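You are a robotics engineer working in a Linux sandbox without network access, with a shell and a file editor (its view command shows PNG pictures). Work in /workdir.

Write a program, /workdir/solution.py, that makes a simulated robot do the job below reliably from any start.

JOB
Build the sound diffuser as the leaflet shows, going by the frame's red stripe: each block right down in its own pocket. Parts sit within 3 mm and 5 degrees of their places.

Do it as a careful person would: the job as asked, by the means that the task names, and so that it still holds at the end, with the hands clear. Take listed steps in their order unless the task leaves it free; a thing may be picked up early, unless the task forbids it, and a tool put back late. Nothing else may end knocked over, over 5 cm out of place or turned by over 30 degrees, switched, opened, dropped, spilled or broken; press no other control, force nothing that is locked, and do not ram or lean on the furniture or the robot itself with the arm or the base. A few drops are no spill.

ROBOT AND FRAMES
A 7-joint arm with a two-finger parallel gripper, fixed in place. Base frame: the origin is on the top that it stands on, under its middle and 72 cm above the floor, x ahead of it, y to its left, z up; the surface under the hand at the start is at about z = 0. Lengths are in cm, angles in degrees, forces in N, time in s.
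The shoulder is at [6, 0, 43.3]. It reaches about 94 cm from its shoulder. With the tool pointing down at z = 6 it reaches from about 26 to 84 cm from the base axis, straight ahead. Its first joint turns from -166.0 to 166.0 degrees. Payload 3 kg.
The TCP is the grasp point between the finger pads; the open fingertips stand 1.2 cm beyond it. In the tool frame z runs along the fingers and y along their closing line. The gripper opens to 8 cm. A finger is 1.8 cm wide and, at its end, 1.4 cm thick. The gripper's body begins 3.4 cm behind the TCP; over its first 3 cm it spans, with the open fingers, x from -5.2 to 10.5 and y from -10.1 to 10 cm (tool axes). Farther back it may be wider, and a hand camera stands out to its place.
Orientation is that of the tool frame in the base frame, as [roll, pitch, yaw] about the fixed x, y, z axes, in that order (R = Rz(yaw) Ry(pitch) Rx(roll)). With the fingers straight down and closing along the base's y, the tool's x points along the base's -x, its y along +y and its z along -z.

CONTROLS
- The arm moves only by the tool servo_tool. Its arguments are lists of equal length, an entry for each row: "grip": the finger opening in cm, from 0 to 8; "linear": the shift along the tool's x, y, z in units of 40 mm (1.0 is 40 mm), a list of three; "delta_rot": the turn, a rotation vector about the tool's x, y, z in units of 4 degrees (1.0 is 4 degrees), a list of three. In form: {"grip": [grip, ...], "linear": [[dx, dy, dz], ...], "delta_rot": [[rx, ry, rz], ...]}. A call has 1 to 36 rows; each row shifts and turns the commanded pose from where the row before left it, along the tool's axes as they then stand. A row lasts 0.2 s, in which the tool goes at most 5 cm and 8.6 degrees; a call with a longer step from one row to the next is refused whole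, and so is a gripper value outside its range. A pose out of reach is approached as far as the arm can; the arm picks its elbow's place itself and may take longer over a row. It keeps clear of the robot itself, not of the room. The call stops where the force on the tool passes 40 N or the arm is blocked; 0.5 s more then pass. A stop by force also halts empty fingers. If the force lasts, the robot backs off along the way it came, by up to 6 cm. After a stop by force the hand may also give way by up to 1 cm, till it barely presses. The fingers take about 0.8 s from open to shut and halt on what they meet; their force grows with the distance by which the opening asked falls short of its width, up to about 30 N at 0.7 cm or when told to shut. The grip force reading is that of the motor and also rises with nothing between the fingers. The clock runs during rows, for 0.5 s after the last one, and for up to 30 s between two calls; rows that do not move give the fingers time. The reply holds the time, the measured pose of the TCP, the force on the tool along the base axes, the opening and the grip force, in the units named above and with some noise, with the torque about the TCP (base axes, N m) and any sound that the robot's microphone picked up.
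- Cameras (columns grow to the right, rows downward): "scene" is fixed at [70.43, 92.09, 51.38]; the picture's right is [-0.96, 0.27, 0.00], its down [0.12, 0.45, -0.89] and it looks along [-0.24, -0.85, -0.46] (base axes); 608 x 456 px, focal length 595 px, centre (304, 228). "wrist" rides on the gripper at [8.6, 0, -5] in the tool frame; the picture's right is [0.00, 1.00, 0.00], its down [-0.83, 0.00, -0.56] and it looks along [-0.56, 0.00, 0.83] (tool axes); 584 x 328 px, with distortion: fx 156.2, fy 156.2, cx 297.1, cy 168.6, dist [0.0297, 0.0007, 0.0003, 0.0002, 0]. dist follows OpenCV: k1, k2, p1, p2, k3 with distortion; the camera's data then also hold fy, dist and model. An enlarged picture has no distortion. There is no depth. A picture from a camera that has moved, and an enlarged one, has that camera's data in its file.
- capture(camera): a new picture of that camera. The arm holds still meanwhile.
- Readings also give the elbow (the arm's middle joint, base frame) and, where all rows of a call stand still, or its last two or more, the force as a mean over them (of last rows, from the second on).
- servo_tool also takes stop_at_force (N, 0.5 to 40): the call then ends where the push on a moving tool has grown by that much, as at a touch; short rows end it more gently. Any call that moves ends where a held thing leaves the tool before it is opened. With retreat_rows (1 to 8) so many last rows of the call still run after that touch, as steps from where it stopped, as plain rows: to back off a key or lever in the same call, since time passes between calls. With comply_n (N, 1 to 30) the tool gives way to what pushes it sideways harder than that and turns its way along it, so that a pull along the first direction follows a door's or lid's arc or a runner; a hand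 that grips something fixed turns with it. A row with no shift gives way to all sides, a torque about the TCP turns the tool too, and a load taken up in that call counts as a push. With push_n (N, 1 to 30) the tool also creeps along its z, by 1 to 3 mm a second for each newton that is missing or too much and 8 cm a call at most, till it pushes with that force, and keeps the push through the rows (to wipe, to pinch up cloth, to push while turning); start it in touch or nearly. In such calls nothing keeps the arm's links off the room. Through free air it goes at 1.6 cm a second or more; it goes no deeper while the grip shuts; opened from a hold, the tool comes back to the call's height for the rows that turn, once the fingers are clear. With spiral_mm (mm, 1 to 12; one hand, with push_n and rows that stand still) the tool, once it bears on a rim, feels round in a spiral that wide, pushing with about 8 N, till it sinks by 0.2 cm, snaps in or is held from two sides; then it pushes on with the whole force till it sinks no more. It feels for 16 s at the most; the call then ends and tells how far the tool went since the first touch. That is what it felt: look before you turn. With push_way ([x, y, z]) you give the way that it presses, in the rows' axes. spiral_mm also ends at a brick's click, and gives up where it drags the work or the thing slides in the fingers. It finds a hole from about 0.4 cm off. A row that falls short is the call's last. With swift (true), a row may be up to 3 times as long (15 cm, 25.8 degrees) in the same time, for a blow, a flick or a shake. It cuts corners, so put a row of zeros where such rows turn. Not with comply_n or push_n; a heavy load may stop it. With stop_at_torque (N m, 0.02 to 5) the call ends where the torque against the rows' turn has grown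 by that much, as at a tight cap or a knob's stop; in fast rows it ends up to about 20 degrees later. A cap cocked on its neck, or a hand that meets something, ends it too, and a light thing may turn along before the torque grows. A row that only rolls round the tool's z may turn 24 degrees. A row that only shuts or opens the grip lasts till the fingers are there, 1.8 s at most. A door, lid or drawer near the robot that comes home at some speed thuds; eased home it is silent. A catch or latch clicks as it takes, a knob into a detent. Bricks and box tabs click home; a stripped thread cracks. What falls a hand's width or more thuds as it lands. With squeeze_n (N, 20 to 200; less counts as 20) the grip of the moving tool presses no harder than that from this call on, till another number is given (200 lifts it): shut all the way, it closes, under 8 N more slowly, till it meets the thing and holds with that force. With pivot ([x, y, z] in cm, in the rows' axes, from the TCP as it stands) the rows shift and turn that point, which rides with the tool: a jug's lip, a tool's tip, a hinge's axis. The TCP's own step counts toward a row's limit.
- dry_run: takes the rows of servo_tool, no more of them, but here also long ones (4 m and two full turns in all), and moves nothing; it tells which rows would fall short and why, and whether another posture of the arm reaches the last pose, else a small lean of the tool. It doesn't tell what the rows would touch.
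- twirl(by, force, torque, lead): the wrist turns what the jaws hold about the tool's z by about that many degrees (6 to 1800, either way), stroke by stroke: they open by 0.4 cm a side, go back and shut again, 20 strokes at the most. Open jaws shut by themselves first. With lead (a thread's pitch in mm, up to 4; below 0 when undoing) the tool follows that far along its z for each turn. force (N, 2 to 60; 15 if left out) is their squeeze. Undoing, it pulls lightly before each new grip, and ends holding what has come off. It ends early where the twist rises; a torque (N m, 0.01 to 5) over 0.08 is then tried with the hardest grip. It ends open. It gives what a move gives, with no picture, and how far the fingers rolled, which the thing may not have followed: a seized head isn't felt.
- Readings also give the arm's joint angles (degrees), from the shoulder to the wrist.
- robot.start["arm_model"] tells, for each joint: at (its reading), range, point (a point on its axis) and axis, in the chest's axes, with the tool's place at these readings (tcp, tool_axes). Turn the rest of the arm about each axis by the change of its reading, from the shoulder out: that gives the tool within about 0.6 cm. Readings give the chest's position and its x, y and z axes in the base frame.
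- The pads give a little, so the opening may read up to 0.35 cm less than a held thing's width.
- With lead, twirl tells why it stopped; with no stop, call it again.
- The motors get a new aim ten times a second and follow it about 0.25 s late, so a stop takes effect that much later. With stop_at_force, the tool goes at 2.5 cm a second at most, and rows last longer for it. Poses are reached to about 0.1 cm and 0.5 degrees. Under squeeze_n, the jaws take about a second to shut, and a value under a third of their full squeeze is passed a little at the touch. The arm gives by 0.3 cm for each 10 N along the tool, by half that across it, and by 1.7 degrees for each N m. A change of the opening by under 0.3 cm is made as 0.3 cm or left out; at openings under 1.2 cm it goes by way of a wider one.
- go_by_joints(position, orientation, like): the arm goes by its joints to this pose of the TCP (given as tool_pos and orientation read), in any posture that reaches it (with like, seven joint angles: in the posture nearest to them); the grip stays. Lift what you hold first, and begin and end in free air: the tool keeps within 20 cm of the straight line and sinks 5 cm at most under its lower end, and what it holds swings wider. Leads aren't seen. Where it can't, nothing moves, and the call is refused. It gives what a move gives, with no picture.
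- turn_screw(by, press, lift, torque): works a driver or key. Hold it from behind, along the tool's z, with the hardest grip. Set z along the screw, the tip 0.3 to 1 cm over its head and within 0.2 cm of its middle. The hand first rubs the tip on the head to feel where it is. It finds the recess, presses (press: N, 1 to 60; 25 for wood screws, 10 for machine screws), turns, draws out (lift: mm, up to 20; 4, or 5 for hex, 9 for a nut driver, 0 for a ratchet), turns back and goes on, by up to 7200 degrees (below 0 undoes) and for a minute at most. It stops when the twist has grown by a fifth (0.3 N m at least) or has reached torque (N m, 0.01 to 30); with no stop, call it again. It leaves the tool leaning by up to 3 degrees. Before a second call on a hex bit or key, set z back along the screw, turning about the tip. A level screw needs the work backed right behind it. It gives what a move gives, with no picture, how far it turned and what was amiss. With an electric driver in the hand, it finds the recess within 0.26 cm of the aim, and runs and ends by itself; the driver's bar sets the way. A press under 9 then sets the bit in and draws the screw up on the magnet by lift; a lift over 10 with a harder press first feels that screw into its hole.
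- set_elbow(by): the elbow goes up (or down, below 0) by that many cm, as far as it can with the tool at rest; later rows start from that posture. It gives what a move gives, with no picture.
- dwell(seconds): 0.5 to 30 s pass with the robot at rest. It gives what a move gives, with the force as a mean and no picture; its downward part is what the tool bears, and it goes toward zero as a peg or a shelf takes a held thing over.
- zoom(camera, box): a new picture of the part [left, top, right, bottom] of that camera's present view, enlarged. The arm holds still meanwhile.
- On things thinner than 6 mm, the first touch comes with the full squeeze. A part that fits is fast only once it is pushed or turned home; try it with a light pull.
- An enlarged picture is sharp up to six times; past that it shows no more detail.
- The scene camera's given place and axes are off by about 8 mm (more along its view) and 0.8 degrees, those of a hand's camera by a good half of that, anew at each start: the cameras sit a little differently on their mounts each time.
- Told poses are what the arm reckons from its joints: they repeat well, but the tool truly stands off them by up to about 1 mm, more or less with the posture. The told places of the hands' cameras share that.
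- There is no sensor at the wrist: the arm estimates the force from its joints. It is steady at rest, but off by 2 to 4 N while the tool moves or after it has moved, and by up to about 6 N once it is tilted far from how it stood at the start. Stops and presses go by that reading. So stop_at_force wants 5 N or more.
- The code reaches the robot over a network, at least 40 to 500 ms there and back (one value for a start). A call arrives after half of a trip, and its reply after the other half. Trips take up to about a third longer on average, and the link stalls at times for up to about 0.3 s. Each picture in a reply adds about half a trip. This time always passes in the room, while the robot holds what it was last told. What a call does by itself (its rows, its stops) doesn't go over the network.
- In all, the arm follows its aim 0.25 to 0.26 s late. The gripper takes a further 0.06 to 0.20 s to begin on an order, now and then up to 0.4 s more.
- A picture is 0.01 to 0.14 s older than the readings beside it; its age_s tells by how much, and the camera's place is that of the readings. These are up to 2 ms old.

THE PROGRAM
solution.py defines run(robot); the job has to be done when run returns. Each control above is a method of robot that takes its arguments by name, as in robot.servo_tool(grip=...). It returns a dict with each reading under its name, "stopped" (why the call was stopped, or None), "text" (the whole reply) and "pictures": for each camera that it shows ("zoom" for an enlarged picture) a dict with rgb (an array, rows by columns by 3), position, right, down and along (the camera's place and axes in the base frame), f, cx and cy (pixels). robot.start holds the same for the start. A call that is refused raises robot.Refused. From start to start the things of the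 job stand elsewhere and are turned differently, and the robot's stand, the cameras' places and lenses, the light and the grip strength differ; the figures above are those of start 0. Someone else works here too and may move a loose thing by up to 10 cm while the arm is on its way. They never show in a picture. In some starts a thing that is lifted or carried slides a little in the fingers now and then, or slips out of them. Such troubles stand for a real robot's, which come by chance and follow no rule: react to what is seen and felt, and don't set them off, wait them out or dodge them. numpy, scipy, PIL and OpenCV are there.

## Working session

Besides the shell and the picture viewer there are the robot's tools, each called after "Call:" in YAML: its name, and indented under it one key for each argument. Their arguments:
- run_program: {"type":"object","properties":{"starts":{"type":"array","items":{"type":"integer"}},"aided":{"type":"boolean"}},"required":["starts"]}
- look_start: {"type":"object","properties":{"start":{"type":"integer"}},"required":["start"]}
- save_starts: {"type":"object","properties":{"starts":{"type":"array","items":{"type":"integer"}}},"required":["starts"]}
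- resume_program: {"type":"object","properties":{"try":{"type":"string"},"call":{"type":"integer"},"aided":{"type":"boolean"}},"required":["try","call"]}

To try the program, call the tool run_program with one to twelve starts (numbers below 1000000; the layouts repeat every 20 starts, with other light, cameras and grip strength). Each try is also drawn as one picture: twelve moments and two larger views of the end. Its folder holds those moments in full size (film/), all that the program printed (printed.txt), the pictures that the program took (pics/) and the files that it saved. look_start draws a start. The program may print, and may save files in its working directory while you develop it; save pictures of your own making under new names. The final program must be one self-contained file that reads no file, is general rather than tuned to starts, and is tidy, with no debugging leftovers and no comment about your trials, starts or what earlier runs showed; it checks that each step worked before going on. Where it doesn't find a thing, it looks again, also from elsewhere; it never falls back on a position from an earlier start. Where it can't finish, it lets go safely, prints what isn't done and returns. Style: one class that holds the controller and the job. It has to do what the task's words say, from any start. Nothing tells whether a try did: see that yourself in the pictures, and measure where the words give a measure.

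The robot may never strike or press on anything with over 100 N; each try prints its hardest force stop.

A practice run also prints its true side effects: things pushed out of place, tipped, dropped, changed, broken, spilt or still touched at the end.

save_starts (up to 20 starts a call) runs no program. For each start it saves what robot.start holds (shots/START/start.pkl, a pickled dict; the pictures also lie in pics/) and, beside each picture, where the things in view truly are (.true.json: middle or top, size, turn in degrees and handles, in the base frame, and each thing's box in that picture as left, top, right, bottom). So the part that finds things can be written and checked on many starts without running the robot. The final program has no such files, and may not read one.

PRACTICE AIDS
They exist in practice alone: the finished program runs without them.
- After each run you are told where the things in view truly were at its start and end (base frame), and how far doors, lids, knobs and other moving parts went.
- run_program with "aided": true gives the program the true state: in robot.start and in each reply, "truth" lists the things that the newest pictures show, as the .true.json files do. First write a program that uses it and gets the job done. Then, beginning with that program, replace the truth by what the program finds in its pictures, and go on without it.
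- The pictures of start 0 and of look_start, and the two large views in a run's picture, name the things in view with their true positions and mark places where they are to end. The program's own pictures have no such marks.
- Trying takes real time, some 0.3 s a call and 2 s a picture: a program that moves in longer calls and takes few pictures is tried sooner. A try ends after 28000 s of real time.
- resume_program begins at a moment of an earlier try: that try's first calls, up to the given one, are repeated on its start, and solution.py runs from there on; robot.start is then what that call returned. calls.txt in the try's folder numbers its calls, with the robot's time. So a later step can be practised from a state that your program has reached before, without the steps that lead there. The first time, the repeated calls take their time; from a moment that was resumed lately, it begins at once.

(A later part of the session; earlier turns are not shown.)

```bash
cd /workdir/dev; cat p0_head.py p1_motion.py
```

```text
"""Builds the sound diffuser from its leaflet.

Lengths are in cm and angles in degrees. A pose is a 4 x 4 matrix in the base frame, and a box is
a pose with its half sizes. Most helpers take whole stacks of poses.
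"""
from itertools import product
from types import SimpleNamespace

import cv2
import numpy as np
from numpy.linalg import inv, norm
from scipy.ndimage import uniform_filter
from scipy.spatial.transform import Rotation

# The blocks, in the order of the leaflet's steps.
HEIGHTS = {"cream": 2.6, "orange": 4.6, "teal": 6.6, "brown": 8.6}
KINDS = list(HEIGHTS)
SIDE, BEVEL = 3.4, 0.1
OPEN, BLOCK_TOPS = 4.7, 10.0
DEBUG = True
# How the leaflet prints them and an empty pocket, as fractions of its paper's colour.
INKS = {"cream": (0.83, 0.73, 0.53), "orange": (0.76, 0.40, 0.22), "teal": (0.24, 0.48, 0.47),
        "brown": (0.40, 0.27, 0.23), "empty": (0.51, 0.51, 0.52)}
# The tints of the blocks from glare to deep shade, and those of greys and of other colours.
SHADES = {
    "cream": ((-0.03, 0.12, 0.05), (0.02, 0.22, 0.03), (0.11, 0.28, -0.01), (0.13, 0.28, -0.12),
              (0.18, 0.36, -0.2), (0.16, 0.28, -0.29)),
    "orange": ((0.3, 0.34, -0.02), (0.42, 0.42, -0.06), (0.52, 0.58, -0.1), (0.62, 0.78, -0.22),
               (0.66, 0.87, -0.29), (0.63, 0.66, -0.31), (0.59, 0.52, -0.38)),
    "teal": ((-0.33, 0.04, -0.03), (-0.55, 0.04, -0.1), (-0.71, -0.12, -0.27), (-0.68, 0.05, -0.27),
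             (-0.4, 0.07, -0.35), (-0.25, 0.04, -0.45)),
    "brown": ((0.24, 0.17, -0.12), (0.33, 0.23, -0.15), (0.42, 0.3, -0.26), (0.48, 0.38, -0.33),
              (0.36, 0.2, -0.4), (0.47, 0.05, -0.27), (0.5, -0.2, -0.28), (0.3, 0.14, -0.47)),
    "other": ((0.0, 0.01, 0.0), (0.04, 0.03, -0.1), (0.06, 0.05, -0.2), (0.09, 0.06, -0.3),
              (0.11, 0.05, -0.4), (0.05, 0.0, -0.5), (-0.05, -0.3, -0.35), (-0.4, -0.6, -0.2),
              (0.2, -0.6, -0.3), (0.7, 0.06, -0.08), (0.95, 0.1, -0.2), (0.2, 0.9, -0.18),
              (-0.6, 0.5, -0.2), (0.27, 0.45, -0.1))}

# The frame. Its origin is the middle of the pockets' floor, and the stripe lies on its -y side.
ROWS, COLUMNS, PITCH = 4, 5, 4.0
FRAME_HALF = np.array([11.19, 9.19])
POCKET_HALF, WALL_TOP, FRAME_TOP = 1.755, 0.85, 1.0
STRIPE = ((-4.0, -9.2), (4.0, -8.0))
TRAY_DEPTH, TABLE_DEPTH = 0.9, 2.1
POCKETS = {(row, column): np.array([(column - 2) * PITCH, (1.5 - row) * PITCH, 0.0])
           for row, column in product(range(ROWS), range(COLUMNS))}
SWEEP = ((27, 3), (-27, 3), (0, -22), (47, 8), (0, 5), (24, -22), (-24, -22), (-42, 8), (45, 25), (-35, 22))

# The arm: its links, and the span from the shoulder to the wrist within which it moves freely.
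SHOULDER = np.array([6.0, 0.0, 43.3])
UPPER_ARM, FOREARM, WRIST_BACK, WRIST_ASIDE = 32.66, 39.28, 20.7, 8.8
SPAN_MIN, SPAN_MAX = 22.6, 71.45
STAND = ((-30, -16, 0), (15.3, 23, 10.3))

# The hand in the tool frame, as (low, high) corners. A finger is given from its pad outward.
FINGER = (((-0.92, 0, -0.8), (0.92, 1.4, 1.2)), ((-1.05, 0, -3.4), (1.05, 2.7, -0.8)))
HAND = (((-2.2, -10.2, -5.6), (2.2, 10.2, -3.4)), ((-3.2, -10.4, -12.6), (3.2, 10.4, -5.6)),
        ((7.0, -1.6, -7.6), (10.5, 1.6, -4.0)), ((3.0, -1.0, -10.0), (7.0, 1.0, -6.2)),
        ((-5.2, -1.8, -8.6), (-2.9, 1.8, -4.2)), ((-4.5, -7.5, -16.0), (7.5, 5.0, -10.5)))
WRIST = (((-4.5, -5.5, -28.0), (13.0, 5.5, -16.3)), ((5.0, 5.5, -24.5), (12.6, 12.5, -16.9)))
CAMERA_AT, CAMERA_LEAN = (8.6, 0.0, -5.05), 34.27


class Unfinished(Exception):
    """The job cannot be taken any further."""


def pose(position=(0, 0, 0), rotation=np.eye(3)):
    position, rotation = np.asarray(position, float), np.asarray(rotation, float)
    result = np.zeros(np.broadcast_shapes(position.shape[:-1], rotation.shape[:-2]) + (4, 4))
    result[..., :3, :3], result[..., :3, 3], result[..., 3, 3] = rotation, position, 1
    return result


def turn(vector):
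    """The rotation matrix of a rotation vector."""
    vector = np.asarray(vector, float)
    matrix = Rotation.from_rotvec(vector.reshape(-1, 3), degrees=True).as_matrix()
    return matrix.reshape(vector.shape + (3,))


def turn_about(axis, angle):
    return turn(np.multiply.outer(angle, np.eye(3)[axis]))


def turn_between(a, b):
    """The rotation vector that takes pose a to pose b, in the axes of a."""
    relative = a[..., :3, :3].swapaxes(-1, -2) @ b[..., :3, :3]
    vector = Rotation.from_matrix(relative.reshape(-1, 3, 3)).as_rotvec(degrees=True)
    return vector.reshape(relative.shape[:-1])


def place(frames, points):
    """Points (n x 3) of the given frames, in the frames' parent."""
    return points @ frames[..., :3, :3].swapaxes(-1, -2) + frames[..., None, :3, 3]


def raised(poses, height):
    return pose(np.multiply.outer(height, [0, 0, 1.0])) @ poses


def unit(vectors):
    return vectors / np.maximum(norm(vectors, axis=-1, keepdims=True), 1e-9)


def boxes(corners):
    """Poses and half sizes of boxes that are given by their low and high corners."""
    corners = np.asarray(corners, float)
    return pose(corners.mean(-2)), (corners[..., 1, :] - corners[..., 0, :]) / 2


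def box_corners(half):
    return np.array(list(product((-1, 1), repeat=3))) * half


def block_half(kind):
    return np.array([SIDE, SIDE, HEIGHTS[kind]]) / 2


def lowest(poses, halves):
    """The height of each box's lowest corner."""
    return poses[..., 2, 3] - (abs(poses[..., 2, :3]) * halves).sum(-1)


def box_gaps(poses_a, halves_a, poses_b, halves_b):
    """How far boxes a and b lie apart along their best separating axis (below 0: they overlap)."""
    to_a = poses_a[:, :3, :3].swapaxes(1, 2)
    rotation = to_a @ poses_b[:, :3, :3]
    shift = np.einsum("nij,nj->ni", to_a, poses_b[:, :3, 3] - poses_a[:, :3, 3])
    spread = abs(rotation)
    faces_a = abs(shift) - halves_a - np.einsum("nij,nj->ni", spread, halves_b)
    faces_b = (abs(np.einsum("ni,nij->nj", shift, rotation)) - halves_b
               - np.einsum("ni,nij->nj", halves_a, spread))
    one, two = [1, 2, 0], [2, 0, 1]
    edges = (abs(shift[:, two, None] * rotation[:, one] - shift[:, one, None] * rotation[:, two])
             - halves_a[:, one, None] * spread[:, two] - halves_a[:, two, None] * spread[:, one]
             - halves_b[:, None, one] * spread[:, :, two] - halves_b[:, None, two] * spread[:, :, one])
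    length = np.sqrt(np.maximum(1 - rotation ** 2, 1e-9))
    edges = np.where(length > 0.05, edges / length, -np.inf)
    return np.max([faces_a.max(1), faces_b.max(1), edges.max((1, 2))], axis=0)


def hand_pose(position, heading, lean=0.0):
    """The fingers point down and lean toward the camera's side, which faces the heading."""
    return pose(position, turn_about(2, heading) @ np.diag([1.0, -1, -1]) @ turn_about(1, lean))


def lean_of(poses):
    """The angle between a pose's z axis and the vertical."""
    return np.degrees(np.arccos(np.minimum(abs(poses[..., 2, 2]), 1)))


def posture(tools):
    """The span from the shoulder to the wrist, and the angles of the last two joints."""
    x, y, z = np.einsum("...i,...ij->j...", tools[..., :3, 3] - SHOULDER, tools[..., :3, :3])
    aside, ahead = np.hypot(x, y) - WRIST_ASIDE, z - WRIST_BACK
    span = np.hypot(aside, ahead)
    cosine = (FOREARM ** 2 + span ** 2 - UPPER_ARM ** 2) / (2 * FOREARM * span)
    bend = np.degrees(np.arctan2(aside, ahead) - np.arccos(np.clip(cosine, -1, 1))) - 12.1
    roll = (np.degrees(np.arctan2(y, -x)) + 225) % 360 - 225
    return span, bend, roll


def reachable(tools):
    span, bend, roll = posture(tools)
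    return ((span > SPAN_MIN - 0.2) & (span < SPAN_MAX) & (bend > -24) & (bend < 150)
            & (roll > -192) & (roll < 102))


def kept_off_shoulder(tools):
    """The poses, pushed outward as far as it takes for the elbow not to fold up."""
    tools = tools.copy()
    for _ in range(12):
        lack = np.maximum(SPAN_MIN - posture(tools)[0], 0)
        tools[..., :2, 3] += 1.3 * lack[..., None] * unit(tools[..., :2, 3] - SHOULDER[:2])
    return tools


def line(start, goal, step=3.0):
    """Poses from start to goal. The hand rolls the way round that its last joint allows."""
    headings, swings = [], []
    for tool in (start, goal):
        quaternion = Rotation.from_matrix(np.diag([1.0, -1, -1]) @ tool[:3, :3]).as_quat()
        heading = -2 * np.degrees(np.arctan2(quaternion[2], quaternion[3]))
        bearing = np.degrees(np.arctan2(tool[1, 3], tool[0, 3] - SHOULDER[0]))
        nearest = bearing + 180 - posture(tool)[2]
        headings.append(nearest + (heading - nearest + 180) % 360 - 180)
        swings.append(turn_between(hand_pose((0, 0, 0), heading), tool))
    shift, roll, swing = goal[:3, 3] - start[:3, 3], headings[1] - headings[0], swings[1] - swings[0]
    count = int(max(norm(shift) / step, (abs(roll) + norm(swing)) / 7.5)) + 1
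    share = np.arange(1, count + 1) / count
    upright = hand_pose(start[:3, 3] + np.outer(share, shift), headings[0] + share * roll)
    return upright @ pose(rotation=turn(swings[0] + np.outer(share, swing)))


def sample(image, pixels, outside=0):
    """The image's values at the given (column, row) places."""
    flat = np.clip(pixels.reshape(-1, 2), -1e4, 1e4).astype(np.float32)
    padded = np.concatenate([flat, np.zeros((-len(flat) % 512 + 512, 2), np.float32)])
    values = cv2.remap(image, padded.reshape(-1, 512, 2), None, cv2.INTER_LINEAR,
                       borderMode=cv2.BORDER_CONSTANT, borderValue=[outside] * 4)
    return values.reshape(len(padded), -1)[:len(flat)].reshape(pixels.shape[:-1] + image.shape[2:])


def redness(rgb):
    red, green, blue = np.moveaxis(rgb, -1, 0)
    return np.clip((red - green - 2 * abs(green - blue)) / (red + green + 30), 0, 0.4)


def tint(colours):
    """Colours as fractions of white, in terms that shade changes little: two hues and a brightness."""
    red, green, blue = np.moveaxis(np.log(np.maximum(colours, 0) + 0.04), -1, 0)
    return np.stack([red - green, green - blue, 0.06 * (red + green + blue)], -1)


def outlines(mask):
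    return cv2.findContours(mask, cv2.RETR_EXTERNAL, cv2.CHAIN_APPROX_NONE)[0]


def sharpened(corners, outline):
    """The corners of a quadrangle, anticlockwise in the picture, from lines fitted to its sides."""
    if cv2.contourArea(corners, oriented=True) > 0:
        corners = corners[::-1]
    sides = []
    for start, end in zip(corners, np.roll(corners, -1, axis=0)):
        along, across = ((outline - start) @ np.array([end - start, (end - start)[::-1] * (1, -1)]).T).T
        length = norm(end - start) ** 2
        near = outline[(abs(along / length - 0.5) < 0.45) & (abs(across / length) < 0.15)]
        dx, dy, x, y = cv2.fitLine(np.float32([start, end, *near]), cv2.DIST_HUBER, 0, 0.01, 0.01)[:, 0]
        sides.append((dy, -dx, dx * y - dy * x))
    points = np.cross(np.roll(sides, 1, axis=0), sides)
    return points[:, :2] / np.where(points[:, 2:] == 0, 1e-9, points[:, 2:])


def flat_grid(xs, ys, z=0.0):
    x, y = np.meshgrid(xs, ys)
    return np.stack([x, y, np.full_like(x, z, float)], -1)


def frame_edges():
    """Points on the frame's edges, the way to their darker side, and the wall they belong to."""
    edges = []
    for out, centre in product(np.array([[1, 0, 0], [-1, 0, 0], [0, 1, 0], [0, -1, 0]]), POCKETS.values()):
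        for along in (-0.9, 0.0, 0.9):
            foot = centre + POCKET_HALF * out + along * out[[1, 0, 2]]
            edges += [(foot + (0, 0, WALL_TOP), -out, -out), (foot, out, -out)]
    for axis, sign, share in product((0, 1), (-1, 1), np.linspace(-0.9, 0.9, 30)):
        if abs(share) > 0.42:
            point = np.append(FRAME_HALF * np.roll([sign, share], axis), WALL_TOP + 0.06)
            edges.append((point, sign * np.eye(3)[axis], np.zeros(3)))
    return [np.array(part, float) for part in zip(*edges)]


def block_edges():
    """The edges of the cube from -1 to 1: the way along each, and the normals of its two faces."""
    axes = np.eye(3)
    edges = [(axes[a], first * axes[a - 1], second * axes[a - 2])
             for a, first, second in product(range(3), (-1, 1), (-1, 1))]
    return [np.array(part) for part in zip(*edges)]


def centred(in_hand):
    """A block's pose in the tool frame, once the pads have squared and centred it."""
    pitch = np.degrees(np.arctan2(-in_hand[0, 2], -in_hand[2, 2]))
    return pose(in_hand[:3, 3] * (1, 0, 1), turn_about(1, pitch) @ np.diag([1.0, -1, -1]))


def grips(kind):
    """The tool poses that hold a block near its upper end, and the share of the pads on it."""
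    leans = (0, 10, 20, 30, 38, 45, 60, 90)
    lean, depth, aside = np.array(list(product(
        sorted({*leans, *np.negative(leans)}), (0.0, 0.25, 0.55, 1.2, 2.0, 3.3), (0.0, 0.7)))).T
    half = block_half(kind)
    tools = hand_pose(np.column_stack([-aside * np.sign(lean), 0 * lean, half[2] - depth]), 0 * lean, lean)
    pads = flat_grid(*[np.linspace(-0.75, 0.75, 6)] * 2).reshape(-1, 3)[:, [0, 2, 1]]
    share = np.clip((half - abs(place(tools, pads))) / 0.3 + 0.5, 0, 1).prod(-1).mean(1)
    palm, palm_half = boxes(HAND[0])
    room = box_gaps(tools @ palm, np.tile(palm_half, (len(tools), 1)),
                    np.tile(np.eye(4), (len(tools), 1, 1)), np.tile(half, (len(tools), 1)))
    keep = (share > 0.48) & (room > 0.4) & (depth <= half[2]) & ((aside == 0) | (abs(lean) >= 45))
    return tools[keep], share[keep]


QUARTER_TURNS = pose(rotation=turn_about(2, np.arange(4) * 90.0))
SYMMETRIES = np.concatenate([QUARTER_TURNS, QUARTER_TURNS @ pose(rotation=turn_about(0, 180))])
BLOCK_EDGES = block_edges()
MOUNT = pose(CAMERA_AT, turn_about(1, -CAMERA_LEAN) @ turn_about(2, 90))
FRAME_EDGES = frame_edges()


class DiffuserBuilder:
    """The controller and the job."""

    def __init__(self, robot):
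        self.robot = robot
        self.reading = robot.start
        self.opening = 8.0
        self.mount_error = np.eye(4)
        self.reading_error = np.zeros(3)
        self.white = np.ones(3)
        self.frame = None
        self.leaflet = None
        self.plan = {}
        self.blocks = []
        self.held = None
        self.parking = None
        self.blocked = []
        self.random = np.random.default_rng(0)

    # ------------------------------------------------------------------ moving

    @property
    def tool(self):
        rotation = Rotation.from_euler("xyz", self.reading["orientation"], degrees=True)
        return pose(self.reading["tool_pos"] + self.reading_error, rotation.as_matrix())

    def follow(self, poses, **options):
        """Moves the tool through the poses. Tells why it was stopped, if it was."""
        poses = np.concatenate([self.tool[None], poses])
        shifts = (inv(poses[:-1]) @ poses[1:])[:, :3, 3] / 4
        turns = turn_between(poses[:-1], poses[1:]) / 4
        for first in range(0, len(shifts), 36):
            rows = slice(first, first + 36)
            self.reading = self.robot.servo_tool(
                grip=[self.opening] * len(shifts[rows]), linear=shifts[rows].tolist(),
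                delta_rot=turns[rows].tolist(), **options)
            if self.reading["stopped"]:
                return self.reading["stopped"]
        return None

    def set_fingers(self, opening):
        self.opening = float(opening)
        self.follow(self.tool[None])

    def feel_to(self, *goals, force=8, step=0.5):
        """Goes gently through the goals. Tells whether something ended the move."""
        way = np.concatenate([line(start, goal, step) for start, goal in zip((self.tool, *goals), goals)])
        return bool(self.follow(kept_off_shoulder(np.concatenate([way, way[-1:]])), stop_at_force=force))

    def raise_elbow(self):
        """Brings the elbow back up over the line to the hand, where all joints have room."""
        if abs(self.reading["joint angles"][2]) > 30:
            before = self.tool
            self.reading = self.robot.set_elbow(by=25)
            if DEBUG: print("    elbow", self.reading["joint angles"], (self.tool[:3, 3] - before[:3, 3]).round(2), self.reading["time_s"])
        if abs(self.reading["joint angles"][2]) > 80 and not self.held:
            home = hand_pose((*self.frame[:2, 3] * 0.8, 42), 200)
            way = self.route(home)
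            if way is not None and not self.follow(way):
                bearing = np.degrees(np.arctan2(home[1, 3], home[0, 3] - SHOULDER[0]))
                self.reading = self.robot.go_by_joints(
                    position=self.reading["tool_pos"], orientation=self.reading["orientation"],
                    like=[bearing, -10, 0, 135, 0, 55, posture(home)[2]])
                if DEBUG: print("    reposture", self.reading["joint angles"], self.reading["time_s"])

    def fixtures(self):
        """The boxes of all that stays where it is."""
        parts = [boxes(STAND)]
        if self.frame is not None:
            for grow, top in ((0.0, FRAME_TOP), (1.5, 0.3)):
                x, y = FRAME_HALF + grow
                box, half = boxes(((-x, -y, -3), (x, y, top)))
                parts.append((self.frame @ box, half))
        if self.leaflet is not None:
            parts.append(self.leaflet)
        return parts

    @staticmethod
    def finger_boxes(opening):
        right = np.array(FINGER) + (0, opening / 2, 0)
        left = right * (1, -1, 1)
        left[..., 1] = left[:, ::-1, 1]
        return boxes(np.concatenate([right, left]))

    def hand_boxes(self, tools, opening):
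        """The boxes of the fingers, the hand and the wrist for each of the tool poses."""
        fingers, hand, wrist = self.finger_boxes(opening), boxes(HAND), boxes(WRIST)
        rolled = tools @ pose(rotation=turn_about(2, -posture(tools)[2]))
        poses = [tools[:, None] @ fingers[0], tools[:, None] @ hand[0], rolled[:, None] @ wrist[0]]
        return np.concatenate(poses, 1), np.concatenate([fingers[1], hand[1], wrist[1]])

    @staticmethod
    def gaps(parts, things, limit=4.0):
        """The room between each set of moving boxes and each of the things, up to the limit."""
        poses, halves = parts
        result = np.full(poses.shape[:2] + (len(things),), limit)
        extent = np.einsum("npij,pj->npi", abs(poses[..., :3, :3]), halves)
        for index, (box, half) in enumerate(things):
            apart = abs(poses[..., :3, 3] - box[:3, 3]) - extent - abs(box[:3, :3]) @ half
            near = np.nonzero(apart.max(-1) < limit)
            count = len(near[0])
            if count:
                exact = box_gaps(poses[near], halves[near[1]], np.broadcast_to(box, (count, 4, 4)),
                                 np.broadcast_to(half, (count, 3)))
                result[near + (index,)] = np.minimum(exact, limit)
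        return result.min(1)

    def standing_boxes(self, but=None):
        return [(block.pose, block.half) for block in self.blocks
                if block is not but and block is not self.held]

    def room(self, tools, aloft=False):
        """The room that the hand and what it holds have; aloft, also above any block anywhere."""
        poses, halves = self.hand_boxes(tools, max(self.opening, self.reading["width"]))
        if self.held:
            poses = np.concatenate([poses, (tools @ self.held.in_hand)[:, None]], 1)
            halves = np.vstack([halves, self.held.half])
        room = self.gaps((poses, halves), self.fixtures() + self.standing_boxes()).min(1)
        return np.minimum(room, lowest(poses, halves).min(1) - BLOCK_TOPS) if aloft else room

    def route(self, goal):
        """The lowest free way to the goal: up, across (by a detour if need be) and down."""
        start = self.tool
        ends = np.array([start, goal])
        low = ends[:, 2, 3].max()
        least = min(self.room(ends).min(), 0.3) - 0.15
        for inward, top in product((0, 8, 16), np.arange(low, max(low, 34) + 1, 1.5)):
            up = kept_off_shoulder(line(start, raised(start, top - start[2, 3]), step=2.0))
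            down = kept_off_shoulder(line(goal, raised(goal, top - goal[2, 3]), step=2.0))[::-1]
            across = line(up[-1], down[0])
            if inward:
                middle = across[len(across) // 2].copy()
                middle[:2, 3] -= inward * unit(middle[:2, 3] - SHOULDER[:2])
                across = np.concatenate([line(up[-1], middle), line(middle, down[0])])
            across = kept_off_shoulder(across)
            if (self.room(across, aloft=True).min() >= 1.8 and self.room(np.concatenate([up, down])).min() >= least
                    and posture(across)[0].max() < SPAN_MAX + 0.2):
                return np.concatenate([up, up[-1:], across, across[-1:], down[1:], [goal] * 3])
        return None

    def travel(self, goal):
        """Goes to the goal through free air. Tells whether it got there."""
        if self.frame is not None and self.room(self.tool[None], aloft=True)[0] > 1.5:
            self.raise_elbow()
        for _ in range(3):
            way = self.route(goal)
            if way is None:
                return False
            stopped = self.follow(way)
            if stopped and (self.held or "force" in stopped):
                return False
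            if norm(self.tool[:3, 3] - goal[:3, 3]) < 0.5 and norm(turn_between(self.tool, goal)) < 1.5:
                return True
        return False

    # ------------------------------------------------------------------ pictures

    def make_view(self, picture, on_hand=True):
        axes = np.column_stack([picture["right"], picture["down"], picture["along"]])
        told = pose(picture["position"], Rotation.from_matrix(axes).as_matrix())
        rgb = np.asarray(picture["rgb"], np.float32)
        return SimpleNamespace(
            rgb=rgb, log=cv2.GaussianBlur(np.log(rgb + 12), (0, 0), 0.7), told=told, f=picture["f"],
            centre=np.array([picture["cx"], picture["cy"]]) - 0.5, size=np.array(rgb.shape[1::-1]),
            tool=told @ inv(MOUNT) if on_hand else None, opening=self.reading["width"], colours=None)

    def camera(self, view):
        return view.told if view.tool is None else view.told @ self.mount_error

    def project(self, view, points):
        camera = self.camera(view)
        local = (points - camera[:3, 3]) @ camera[:3, :3]
        pixels = view.centre + view.f * local[..., :2] / np.maximum(local[..., 2:], 1e-3)
        return np.where(local[..., 2:] > 0.5, pixels, -1e4)

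    def rays(self, view, pixels):
        local = np.column_stack([(pixels - view.centre) / view.f, np.ones(len(pixels))])
        return unit(local @ self.camera(view)[:3, :3].T)

    def look(self, points=None):
        """A picture from the hand's camera, enlarged round the points if there are any."""
        lens = self.robot.start["pictures"]["wrist"]
        size = np.array(lens["rgb"].shape[1::-1])
        low, high = np.zeros(2), size
        if points is not None:
            local = place(inv(self.tool @ MOUNT @ self.mount_error), points)
            slope = local[:, :2] / np.maximum(local[:, 2:], 1.0)
            slope *= 1 + lens["dist"][0] * (slope ** 2).sum(1, keepdims=True)
            pixels = (lens["cx"], lens["cy"]) + lens["f"] * slope
            low = np.clip(pixels.min(0), 0, size - 60)
            high = np.clip(pixels.max(0), low + 60, size)
        reply = self.robot.zoom(camera="wrist", box=[int(edge) for edge in (*low, *high)])
        view = self.make_view(reply["pictures"]["zoom"])
        self.reading_error = view.tool[:3, 3] - self.reading["tool_pos"]
        return view

    def in_sight(self, view, points, things=(), margin=0.1):
        """Which of the points lie in the picture and behind neither the hand nor the things."""
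        pixels = self.project(view, points)
        seen = ((pixels > 2) & (pixels < view.size - 3)).all(-1)
        things = list(things)
        if view.tool is not None:
            for poses, halves in (self.finger_boxes(view.opening), boxes(HAND[:1])):
                things += zip(view.tool @ poses, halves)
        eye = self.camera(view)[:3, 3]
        for box, half in things:
            origin, way = (eye - box[:3, 3]) @ box[:3, :3], (points - eye) @ box[:3, :3]
            way = np.where(abs(way) < 1e-9, 1e-9, way)
            first, second = (-half - margin - origin) / way, (half + margin - origin) / way
            enter, leave = np.minimum(first, second).max(-1), np.maximum(first, second).min(-1)
            seen &= ~((enter < leave) & (enter < 1) & (leave > 0))
        return seen

    def viewpoint(self, spot, height, earlier=(), headings=np.arange(0, 360, 30.0), leans=(-20.0, 0.0, 20.0)):
        """A tool pose that shows the spot well, from another side than the earlier ones."""
        ring = [(r * np.cos(a), r * np.sin(a), 1) for r in (0.25, 0.5, 0.75) for a in np.arange(12) * np.pi / 6]
        offset, heading, lean = (np.array(part) for part in zip(*product(ring, headings, leans)))
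        tools = hand_pose(spot + height * offset, heading, lean) @ pose(-np.array(CAMERA_AT))
        sight = np.einsum("ni,nij->nj", -offset, (tools @ MOUNT)[:, :3, :3])
        across, down = sight[:, 0] / sight[:, 2], sight[:, 1] / sight[:, 2]
        span, bend, _ = posture(tools)
        good = (reachable(tools) & (span < SPAN_MAX - 1.5) & (bend > 5) & (sight[:, 2] > 0)
                & (abs(across) < 0.65) & (down > -0.5) & (down < 0))
        tools, offset, lean, down = tools[good], offset[good], lean[good], down[good]
        cost = (abs(posture(tools)[2] - posture(self.tool)[2]) / 200 + abs(lean) / 100 + abs(down + 0.25)
                + norm(tools[:, :3, 3] - self.tool[:3, 3], axis=1) / 150
                + 2 * np.maximum(norm(offset[:, :2], axis=1) - 0.5, 0))
        for eye in earlier:
            cost += 5 * np.maximum(0.65 - norm(unit(offset) - unit(eye - spot), axis=1), 0)
        for index in np.argsort(cost)[:60]:
            if self.room(tools[index][None], aloft=True)[0] > 2.6 and self.route(tools[index]) is not None:
                return tools[index]
        return None

    # ------------------------------------------------------------------ fitting models to edges

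    def cross_edges(self, view, points, tangents, outward, reach):
        """Lines of pixels across the edges: their middles, normals, steps and pixels."""
        middle = self.project(view, points)
        along = unit(self.project(view, points + 0.01 * tangents) - middle)
        normal = along[:, ::-1] * (1, -1)
        normal *= np.where(((self.project(view, points + 0.01 * outward) - middle) * normal).sum(1) < 0, -1, 1)[:, None]
        distance = np.median(norm(points - self.camera(view)[:3, 3], axis=1))
        steps = np.arange(-1, 1.001, 1 / np.ceil(2 * max(reach * view.f / distance, 2.0) + 3))
        steps *= (len(steps) - 1) / 4
        pixels = (middle[:, None, None] + normal[:, None, None] * steps[:, None, None]
                  + along[:, None, None] * np.array([[-1.5], [0], [1.5]]))
        return middle, normal, steps, pixels

    @staticmethod
    def strongest(strength, steps):
        """The place and height of each row's highest peak; no height where it lies at an end."""
        rows, index = np.arange(len(strength)), strength[:, 1:-1].argmax(1) + 1
        before, peak, after = (strength[rows, index + shift] for shift in (-1, 0, 1))
        offset = steps[index] + 0.25 * (before - after) / np.minimum(before - 2 * peak + after, -1e-9)
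        return offset, np.where((peak >= before) & (peak >= after), peak, 0)

    def align(self, guess, measure, views, leeway, reaches, calibrate=False):
        """Fits a pose to the edges that measure(view, pose, reach) finds.

        The leeway is how far the guess may be off along and about its own axes. With calibrate,
        the seat of the hand's camera is fitted too. Gives the pose, the share of the edges that
        it explains, and how uncertain it still is.
        """
        scale = np.array([1, 1, 1, *[np.radians(1)] * 3] * 2)
        prior = 1 / (np.array([*leeway, *([0.5] * 6 if calibrate else [1e-5] * 6)]) * scale) ** 2
        fitted, total, agreement, normal_matrix = guess, np.zeros(12), 0.0, np.diag(prior)
        for reach in reaches:
            found = [measure(view, fitted, reach) for view in views]
            for _ in range(3):
                rows, misses, weights = [], [], []
                for view, (points, pixels, normals, weight) in zip(views, found):
                    to_camera = inv(self.camera(view)) @ fitted
                    local = place(to_camera, points)
                    slope = local[:, :2] / local[:, 2:]
                    pull = np.column_stack([normals, -(normals * slope).sum(1)])
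                    own = pull @ to_camera[:3, :3]
                    rows.append(np.hstack([own, np.cross(points, own), -pull, -np.cross(local, pull)]))
                    misses.append(((slope - (pixels - view.centre) / view.f) * normals).sum(1) * local[:, 2])
                    weights.append(weight)
                rows, misses, weights = np.vstack(rows), np.concatenate(misses), np.concatenate(weights)
                agreement = ((weights > 0) & (abs(misses) < 0.1)).sum() / max(len(misses), 8)
                weights = weights / (1 + (3 * misses / reach) ** 2) ** 2 / (0.05 + reach / 4) ** 2
                normal_matrix = (rows.T * weights) @ rows + np.diag(prior)
                step = -np.linalg.solve(normal_matrix, (rows.T * weights) @ misses + prior * total)
                total += step
                fitted = fitted @ pose(step[:3], turn(np.degrees(step[3:6])))
                if calibrate:
                    self.mount_error = self.mount_error @ pose(step[6:9], turn(np.degrees(step[9:])))
        return fitted, agreement, (np.sqrt(np.diag(inv(normal_matrix))) / scale)[:6]
```

```bash
cd /workdir/dev; cat p4_blocks.py
```

```text
    # ------------------------------------------------------------------ the blocks

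    def colours(self, view):
        """For each pixel, how likely it is to show each kind of block."""
        if view.colours is None:
            rgb = cv2.GaussianBlur(view.rgb, (0, 0), 0.8)
            tints = np.float32(tint(rgb / self.white))
            tints[rgb[..., :2].min(-1) > 248] = SHADES["cream"][1]
            distances = []
            for shades in SHADES.values():
                shades = np.float32(shades)
                distances.append(((shades ** 2).sum(1) - 2 * tints @ shades.T).min(-1))
            distances = np.dstack(distances)
            odds = np.exp((distances.min(-1, keepdims=True) - distances) / 0.008)
            view.colours = odds[..., :len(KINDS)] / odds.sum(-1, keepdims=True)
        return view.colours

    def silhouette(self, view, box, half):
        mask = np.zeros(view.rgb.shape[:2], np.uint8)
        pixels = self.project(view, place(box, box_corners(half)))
        if pixels.min() > -1e4:
            cv2.fillConvexPoly(mask, cv2.convexHull(np.int32(np.clip(pixels, -3e3, 3e3).round())), 1)
        return mask > 0

    def evidence(self, view, known):
        """For each pixel and kind: 1 for that kind, -1 against, 0 where a known thing may hide it."""
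        colours = self.colours(view)
        evidence = 2 * colours - 1 + 0.6 * (colours.sum(-1, keepdims=True) - colours)
        for block in known:
            box = view.tool @ block.in_hand if block is self.held else block.pose
            own = colours[..., KINDS.index(block.kind)] > 0.2
            evidence[self.silhouette(view, box, block.half + 0.15) & own] = 0
        for poses, halves in (self.finger_boxes(view.opening), boxes(HAND[:1])):
            for box, half in zip(view.tool @ poses, halves):
                evidence[self.silhouette(view, box, half) & (colours.sum(-1) < 0.5)] = 0
        return [np.ascontiguousarray(layer) for layer in np.moveaxis(evidence, -1, 0)]

    def outline_scores(self, kind, poses, views, evidences, band=0.3):
        """For each pose of a block, how well its outline parts its colour from the rest (up to 1),
        and how much of that outline could be judged (1 for each whole view)."""
        half = block_half(kind)
        along, first, second = BLOCK_EDGES
        points = ((first + second)[:, None] + along[:, None] * np.array([[-0.7], [0], [0.7]])) * half
        shift = band * (first + second)[:, None]
        probes = place(poses, np.array([points - shift, points + shift]).reshape(-1, 3))
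        total, count = np.zeros((2, len(poses)))
        for view, evidence in zip(views, evidences):
            eye = np.einsum("ni,nij->nj", self.camera(view)[:3, 3] - poses[:, :3, 3], poses[:, :3, :3])
            on_outline = (eye @ first.T > abs(first) @ half) != (eye @ second.T > abs(second) @ half)
            values = sample(evidence[KINDS.index(kind)], self.project(view, probes)).reshape(-1, 2, 12, 3)
            inner, outer = values[:, 0], values[:, 1]
            judged = on_outline[..., None] & (inner != 0)
            total += (judged * (inner - np.where(outer == 0, -0.5, outer)) / 2).sum((1, 2))
            count += judged.sum((1, 2))
        return total / (count + 2), count / 16

    def search_pose(self, kind, poses, views, evidences, steps):
        """Improves the best of the poses by random steps along and about their own axes."""
        for spread in (1.0, 0.8, 0.6, 0.45, 0.3, 0.2, 0.13, 0.08, 0.0):
            scores, shown = self.outline_scores(kind, poses, views, evidences, 0.25 + 0.45 * spread)
            scores *= np.minimum(shown / max(0.6 * shown.max(), 0.1), 1)
            elite = poses[np.argsort(-scores)[:20]]
            trials = np.repeat(elite, 10, axis=0)
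            step = spread * self.random.normal(size=(len(trials), 6)) * steps
            poses = np.concatenate([elite, trials @ pose(step[:, :3], turn(step[:, 3:]))])
        return poses[0], scores.max()

    def block_edge_finder(self, block):
        """A measure for align() that finds the block's outline and the edges between its faces."""
        things = self.standing_boxes(but=block)

        def measure(view, box, reach):
            along, first, second = (np.repeat(part, 8, axis=0) for part in BLOCK_EDGES)
            points = (first + second + along * np.tile(np.linspace(-0.8, 0.8, 8), 12)[:, None]) * block.half
            eye = place(inv(box), self.camera(view)[None, :3, 3])[0] - points
            facing = np.array([(unit(eye) * normal).sum(1) for normal in (first, second)])
            inner = facing.min(0) > 0
            share = np.where(inner, 0.5, abs(facing[0]) > abs(facing[1]))[:, None]
            points -= BEVEL * (share * first + (1 - share) * second)
            keep = np.where(inner, facing.min(0) > 0.2, facing.max(0) > 0)
            keep &= self.in_sight(view, place(box, points), things, margin=0.15)
            if not keep.any():
                return np.zeros((0, 3)), np.zeros((0, 2)), np.zeros((0, 2)), np.zeros(0)
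            points, inner = points[keep], inner[keep, None]
            middle, normal, steps, pixels = self.cross_edges(
                view, place(box, points), along[keep] @ box[:3, :3].T, (first + second)[keep] @ box[:3, :3].T, reach)
            profile = np.exp(sample(view.log, pixels, np.nan).mean(2))
            change = np.nan_to_num((profile[:, :-2] - profile[:, 2:]) / profile.mean(1, keepdims=True))
            change = norm(2 * change - 1.5 * change.mean(-1, keepdims=True), axis=-1)
            own = self.colours(view)[..., KINDS.index(block.kind)]
            width = 0.5 * min(steps[-1], 5) + 1
            before, after = (sample(own, pixels[:, 1:-1, 1] + side * width * normal[:, None]) for side in (-1, 1))
            fitting = np.where(inner, before * after, before * (1.2 - after))
            offset, strength = self.strongest(change * cv2.blur(fitting, (3, 1)), steps[1:-1])
            return points, middle + normal * offset[:, None], normal, (strength > 0.02) * 1.0

        return measure

    def refine(self, block, views, loose=0.5, sinking=0.5):
        """Fits the block's pose to its edges. One that stands or lies flat stays so."""
        upward = abs(block.pose[2, :3])
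        flat = upward.max() > 0.9999
        leeway = (*(loose + (sinking - loose) * upward ** 2), *(np.maximum(8 * upward, 1e-3) if flat else (6, 6, 6)))
        block.pose, agreement, _ = self.align(block.pose, self.block_edge_finder(block), views, leeway,
                                              (0.6, 0.45, 0.3, 0.2, 0.15))
        return agreement

    def best_block_at(self, kind, seed, views, evidences):
        """The standing, lying or leaning block that best explains the colour seen round the seed."""
        best = (0.0, None)
        for count, tilt, steps, handicap in ((300, 0, (0.8, 0.8, 0.5, 0, 0, 18), 0.0),
                                             (600, 90, (0.5, 0.8, 0.8, 18, 0, 0), 0.03),
                                             (2000, None, (0.7, 0.7, 0.7, 15, 15, 15), 0.08)):
            if best[0] > 0.78:
                break
            if tilt is None:
                rotations = Rotation.random(count, random_state=self.random).as_matrix()
            else:
                rotations = turn_about(2, self.random.uniform(0, 180, count)) @ turn_about(1, tilt)
            positions = seed + 1.3 * self.random.normal(size=(count, 3))
            resting = self.frame[2, 3] - TRAY_DEPTH + abs(rotations[:, 2]) @ block_half(kind)
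            positions[:, 2] = np.where(np.arange(count) % 3, resting, np.maximum(positions[:, 2], resting))
            found, score = self.search_pose(kind, pose(positions, rotations), views, evidences, steps)
            if score - handicap > best[0]:
                best = (score - handicap, found)
        return best

    def discover(self, views):
        """Adds the blocks that the views show and that are not known yet."""
        table = self.frame[2, 3] - TABLE_DEPTH
        axes = np.arange(8.0, 100), np.arange(-60.0, 75), table + np.arange(0.7, 13)
        voxels = np.stack(np.meshgrid(*axes, indexing="ij"), -1)
        pixels = [self.project(view, voxels) for view in views]
        untried = np.ones((len(KINDS),) + voxels.shape[:3])
        untried *= (abs(place(inv(self.leaflet[0]), voxels)) > self.leaflet[1] + 1).any(-1)
        evidences = None
        for _ in range(60):
            lacking = [self.lacking(kind) > 0 for kind in KINDS]
            if evidences is None and any(lacking):
                evidences = [self.evidence(view, self.blocks) for view in views]
                values = np.array([[sample(layer, at) for layer in evidence] for evidence, at in zip(evidences, pixels)])
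                votes = uniform_filter(values.sum(0) / (np.maximum((values != 0).sum(0), 2) + 0.5), (1, 3, 3, 2))
            votes *= untried * np.reshape(lacking, (-1, 1, 1, 1))
            layer, *at = np.unravel_index(votes.argmax(), votes.shape)
            if votes.max() < 0.3:
                return
            kind, seed = KINDS[layer], voxels[tuple(at)]
            untried[layer] *= norm(voxels - seed, axis=-1) > 2.5
            showing = [index for index in range(len(views)) if values[(index, layer, *at)] != 0]
            chosen = [views[index] for index in showing]
            score, found = self.best_block_at(kind, seed, chosen, [evidences[index] for index in showing])
            if DEBUG and score < 0.7: print("  seed", kind, seed, votes.max().round(2), len(chosen), round(score, 2))
            if score < 0.55 or len(chosen) < 2:
                continue
            block = SimpleNamespace(kind=kind, pose=found, half=block_half(kind), pocket=None, in_hand=None)
            agreement = self.refine(block, chosen)
            if DEBUG and (self.parking is not None or agreement < 0.6): print("  found", kind, round(score, 2), block.pose[:3, 3].round(2), lean_of(block.pose).round(), round(agreement, 2))
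            alone = self.gaps((block.pose[None, None], block.half[None]), self.standing_boxes() + self.fixtures()[:2])
            if agreement > 0.4 and alone.min() > -1.2 and lowest(block.pose, block.half) > table - 0.6:
                block.pocket = self.pocket_of(block)
                self.blocks.append(block)
                evidences = None

    def lacking(self, kind):
        """How many blocks of the kind are still to be found."""
        return list(self.plan.values()).count(kind) - sum(block.kind == kind for block in self.blocks)

    def seat(self, pocket):
        """The pose of the block that belongs in the pocket, when it is right down in it."""
        return self.frame @ pose(POCKETS[pocket] + (0, 0, HEIGHTS[self.plan[pocket]] / 2))

    def pocket_of(self, block):
        """The pocket that the block belongs in and is right down in, if there is one."""
        for pocket, kind in self.plan.items():
            off = place(inv(self.seat(pocket)), block.pose[None, :3, 3])[0]
            if kind == block.kind and norm(off[:2]) < 0.45 and off[2] < 0.4 and lean_of(block.pose) < 5:
                return pocket
        return None

    def forget(self, block):
        self.blocks = [other for other in self.blocks if other is not block]

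    def is_there(self, block, views):
        """Whether the views show the block in its place; None if they show too little of it."""
        others = [other for other in self.blocks if other is not block]
        evidences = [self.evidence(view, others) for view in views]
        nudges = pose(flat_grid(*[(-0.2, 0, 0.2)] * 2).reshape(-1, 3))
        scores, shown = self.outline_scores(block.kind, nudges @ block.pose, views, evidences, band=0.4)
        if DEBUG and scores.max() < 0.55: print("  there?", block.kind, block.pose[:3, 3].round(1), scores.max().round(2), shown.max().round(2))
        return bool(scores.max() > 0.42) if shown.min() > 0.45 else None

    def gone_blocks(self, views):
        """The known blocks that the views show not to be where they were."""
        gone = []
        for block in self.blocks:
            things = self.standing_boxes(but=block) + [self.leaflet]
            upper = place(block.pose, box_corners(0.8 * block.half))
            clear = [view for view in views if self.in_sight(view, upper, things).sum() >= 4
                     and norm(self.camera(view)[:3, 3] - block.pose[:3, 3]) < 40]
            if clear and self.is_there(block, clear) is False:
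                gone.append(block)
        return gone

    def views_of(self, spot, count=3):
        """Pictures of the spot's surroundings from several sides."""
        views = []
        for _ in range(count):
            tool = self.viewpoint(spot, 26, [self.camera(view)[:3, 3] for view in views])
            if tool is not None and self.travel(tool):
                views.append(self.look(spot + box_corners((15, 15, 3))))
        return views

    def survey(self, first=()):
        """Looks at the given spots, then ever farther round the frame, until all blocks are known."""
        sweep = list(place(self.frame, np.array([(x, y, 0.0) for x, y in SWEEP])))
        if len(first):
            sweep.sort(key=lambda spot: norm(spot - first[0]))
        views = []
        for number, spot in enumerate([*first, *sweep]):
            if number >= len(first) and not any(self.lacking(kind) for kind in KINDS):
                break
            new = self.views_of(np.append(spot[:2], self.frame[2, 3] + 1))
            for block in self.gone_blocks(new):
                if DEBUG: print("  gone", block.kind, block.pose[:3, 3].round(1))
                self.forget(block)
            views = views[-6:] + new
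            if len(views) > 1:
                self.discover(views)
```

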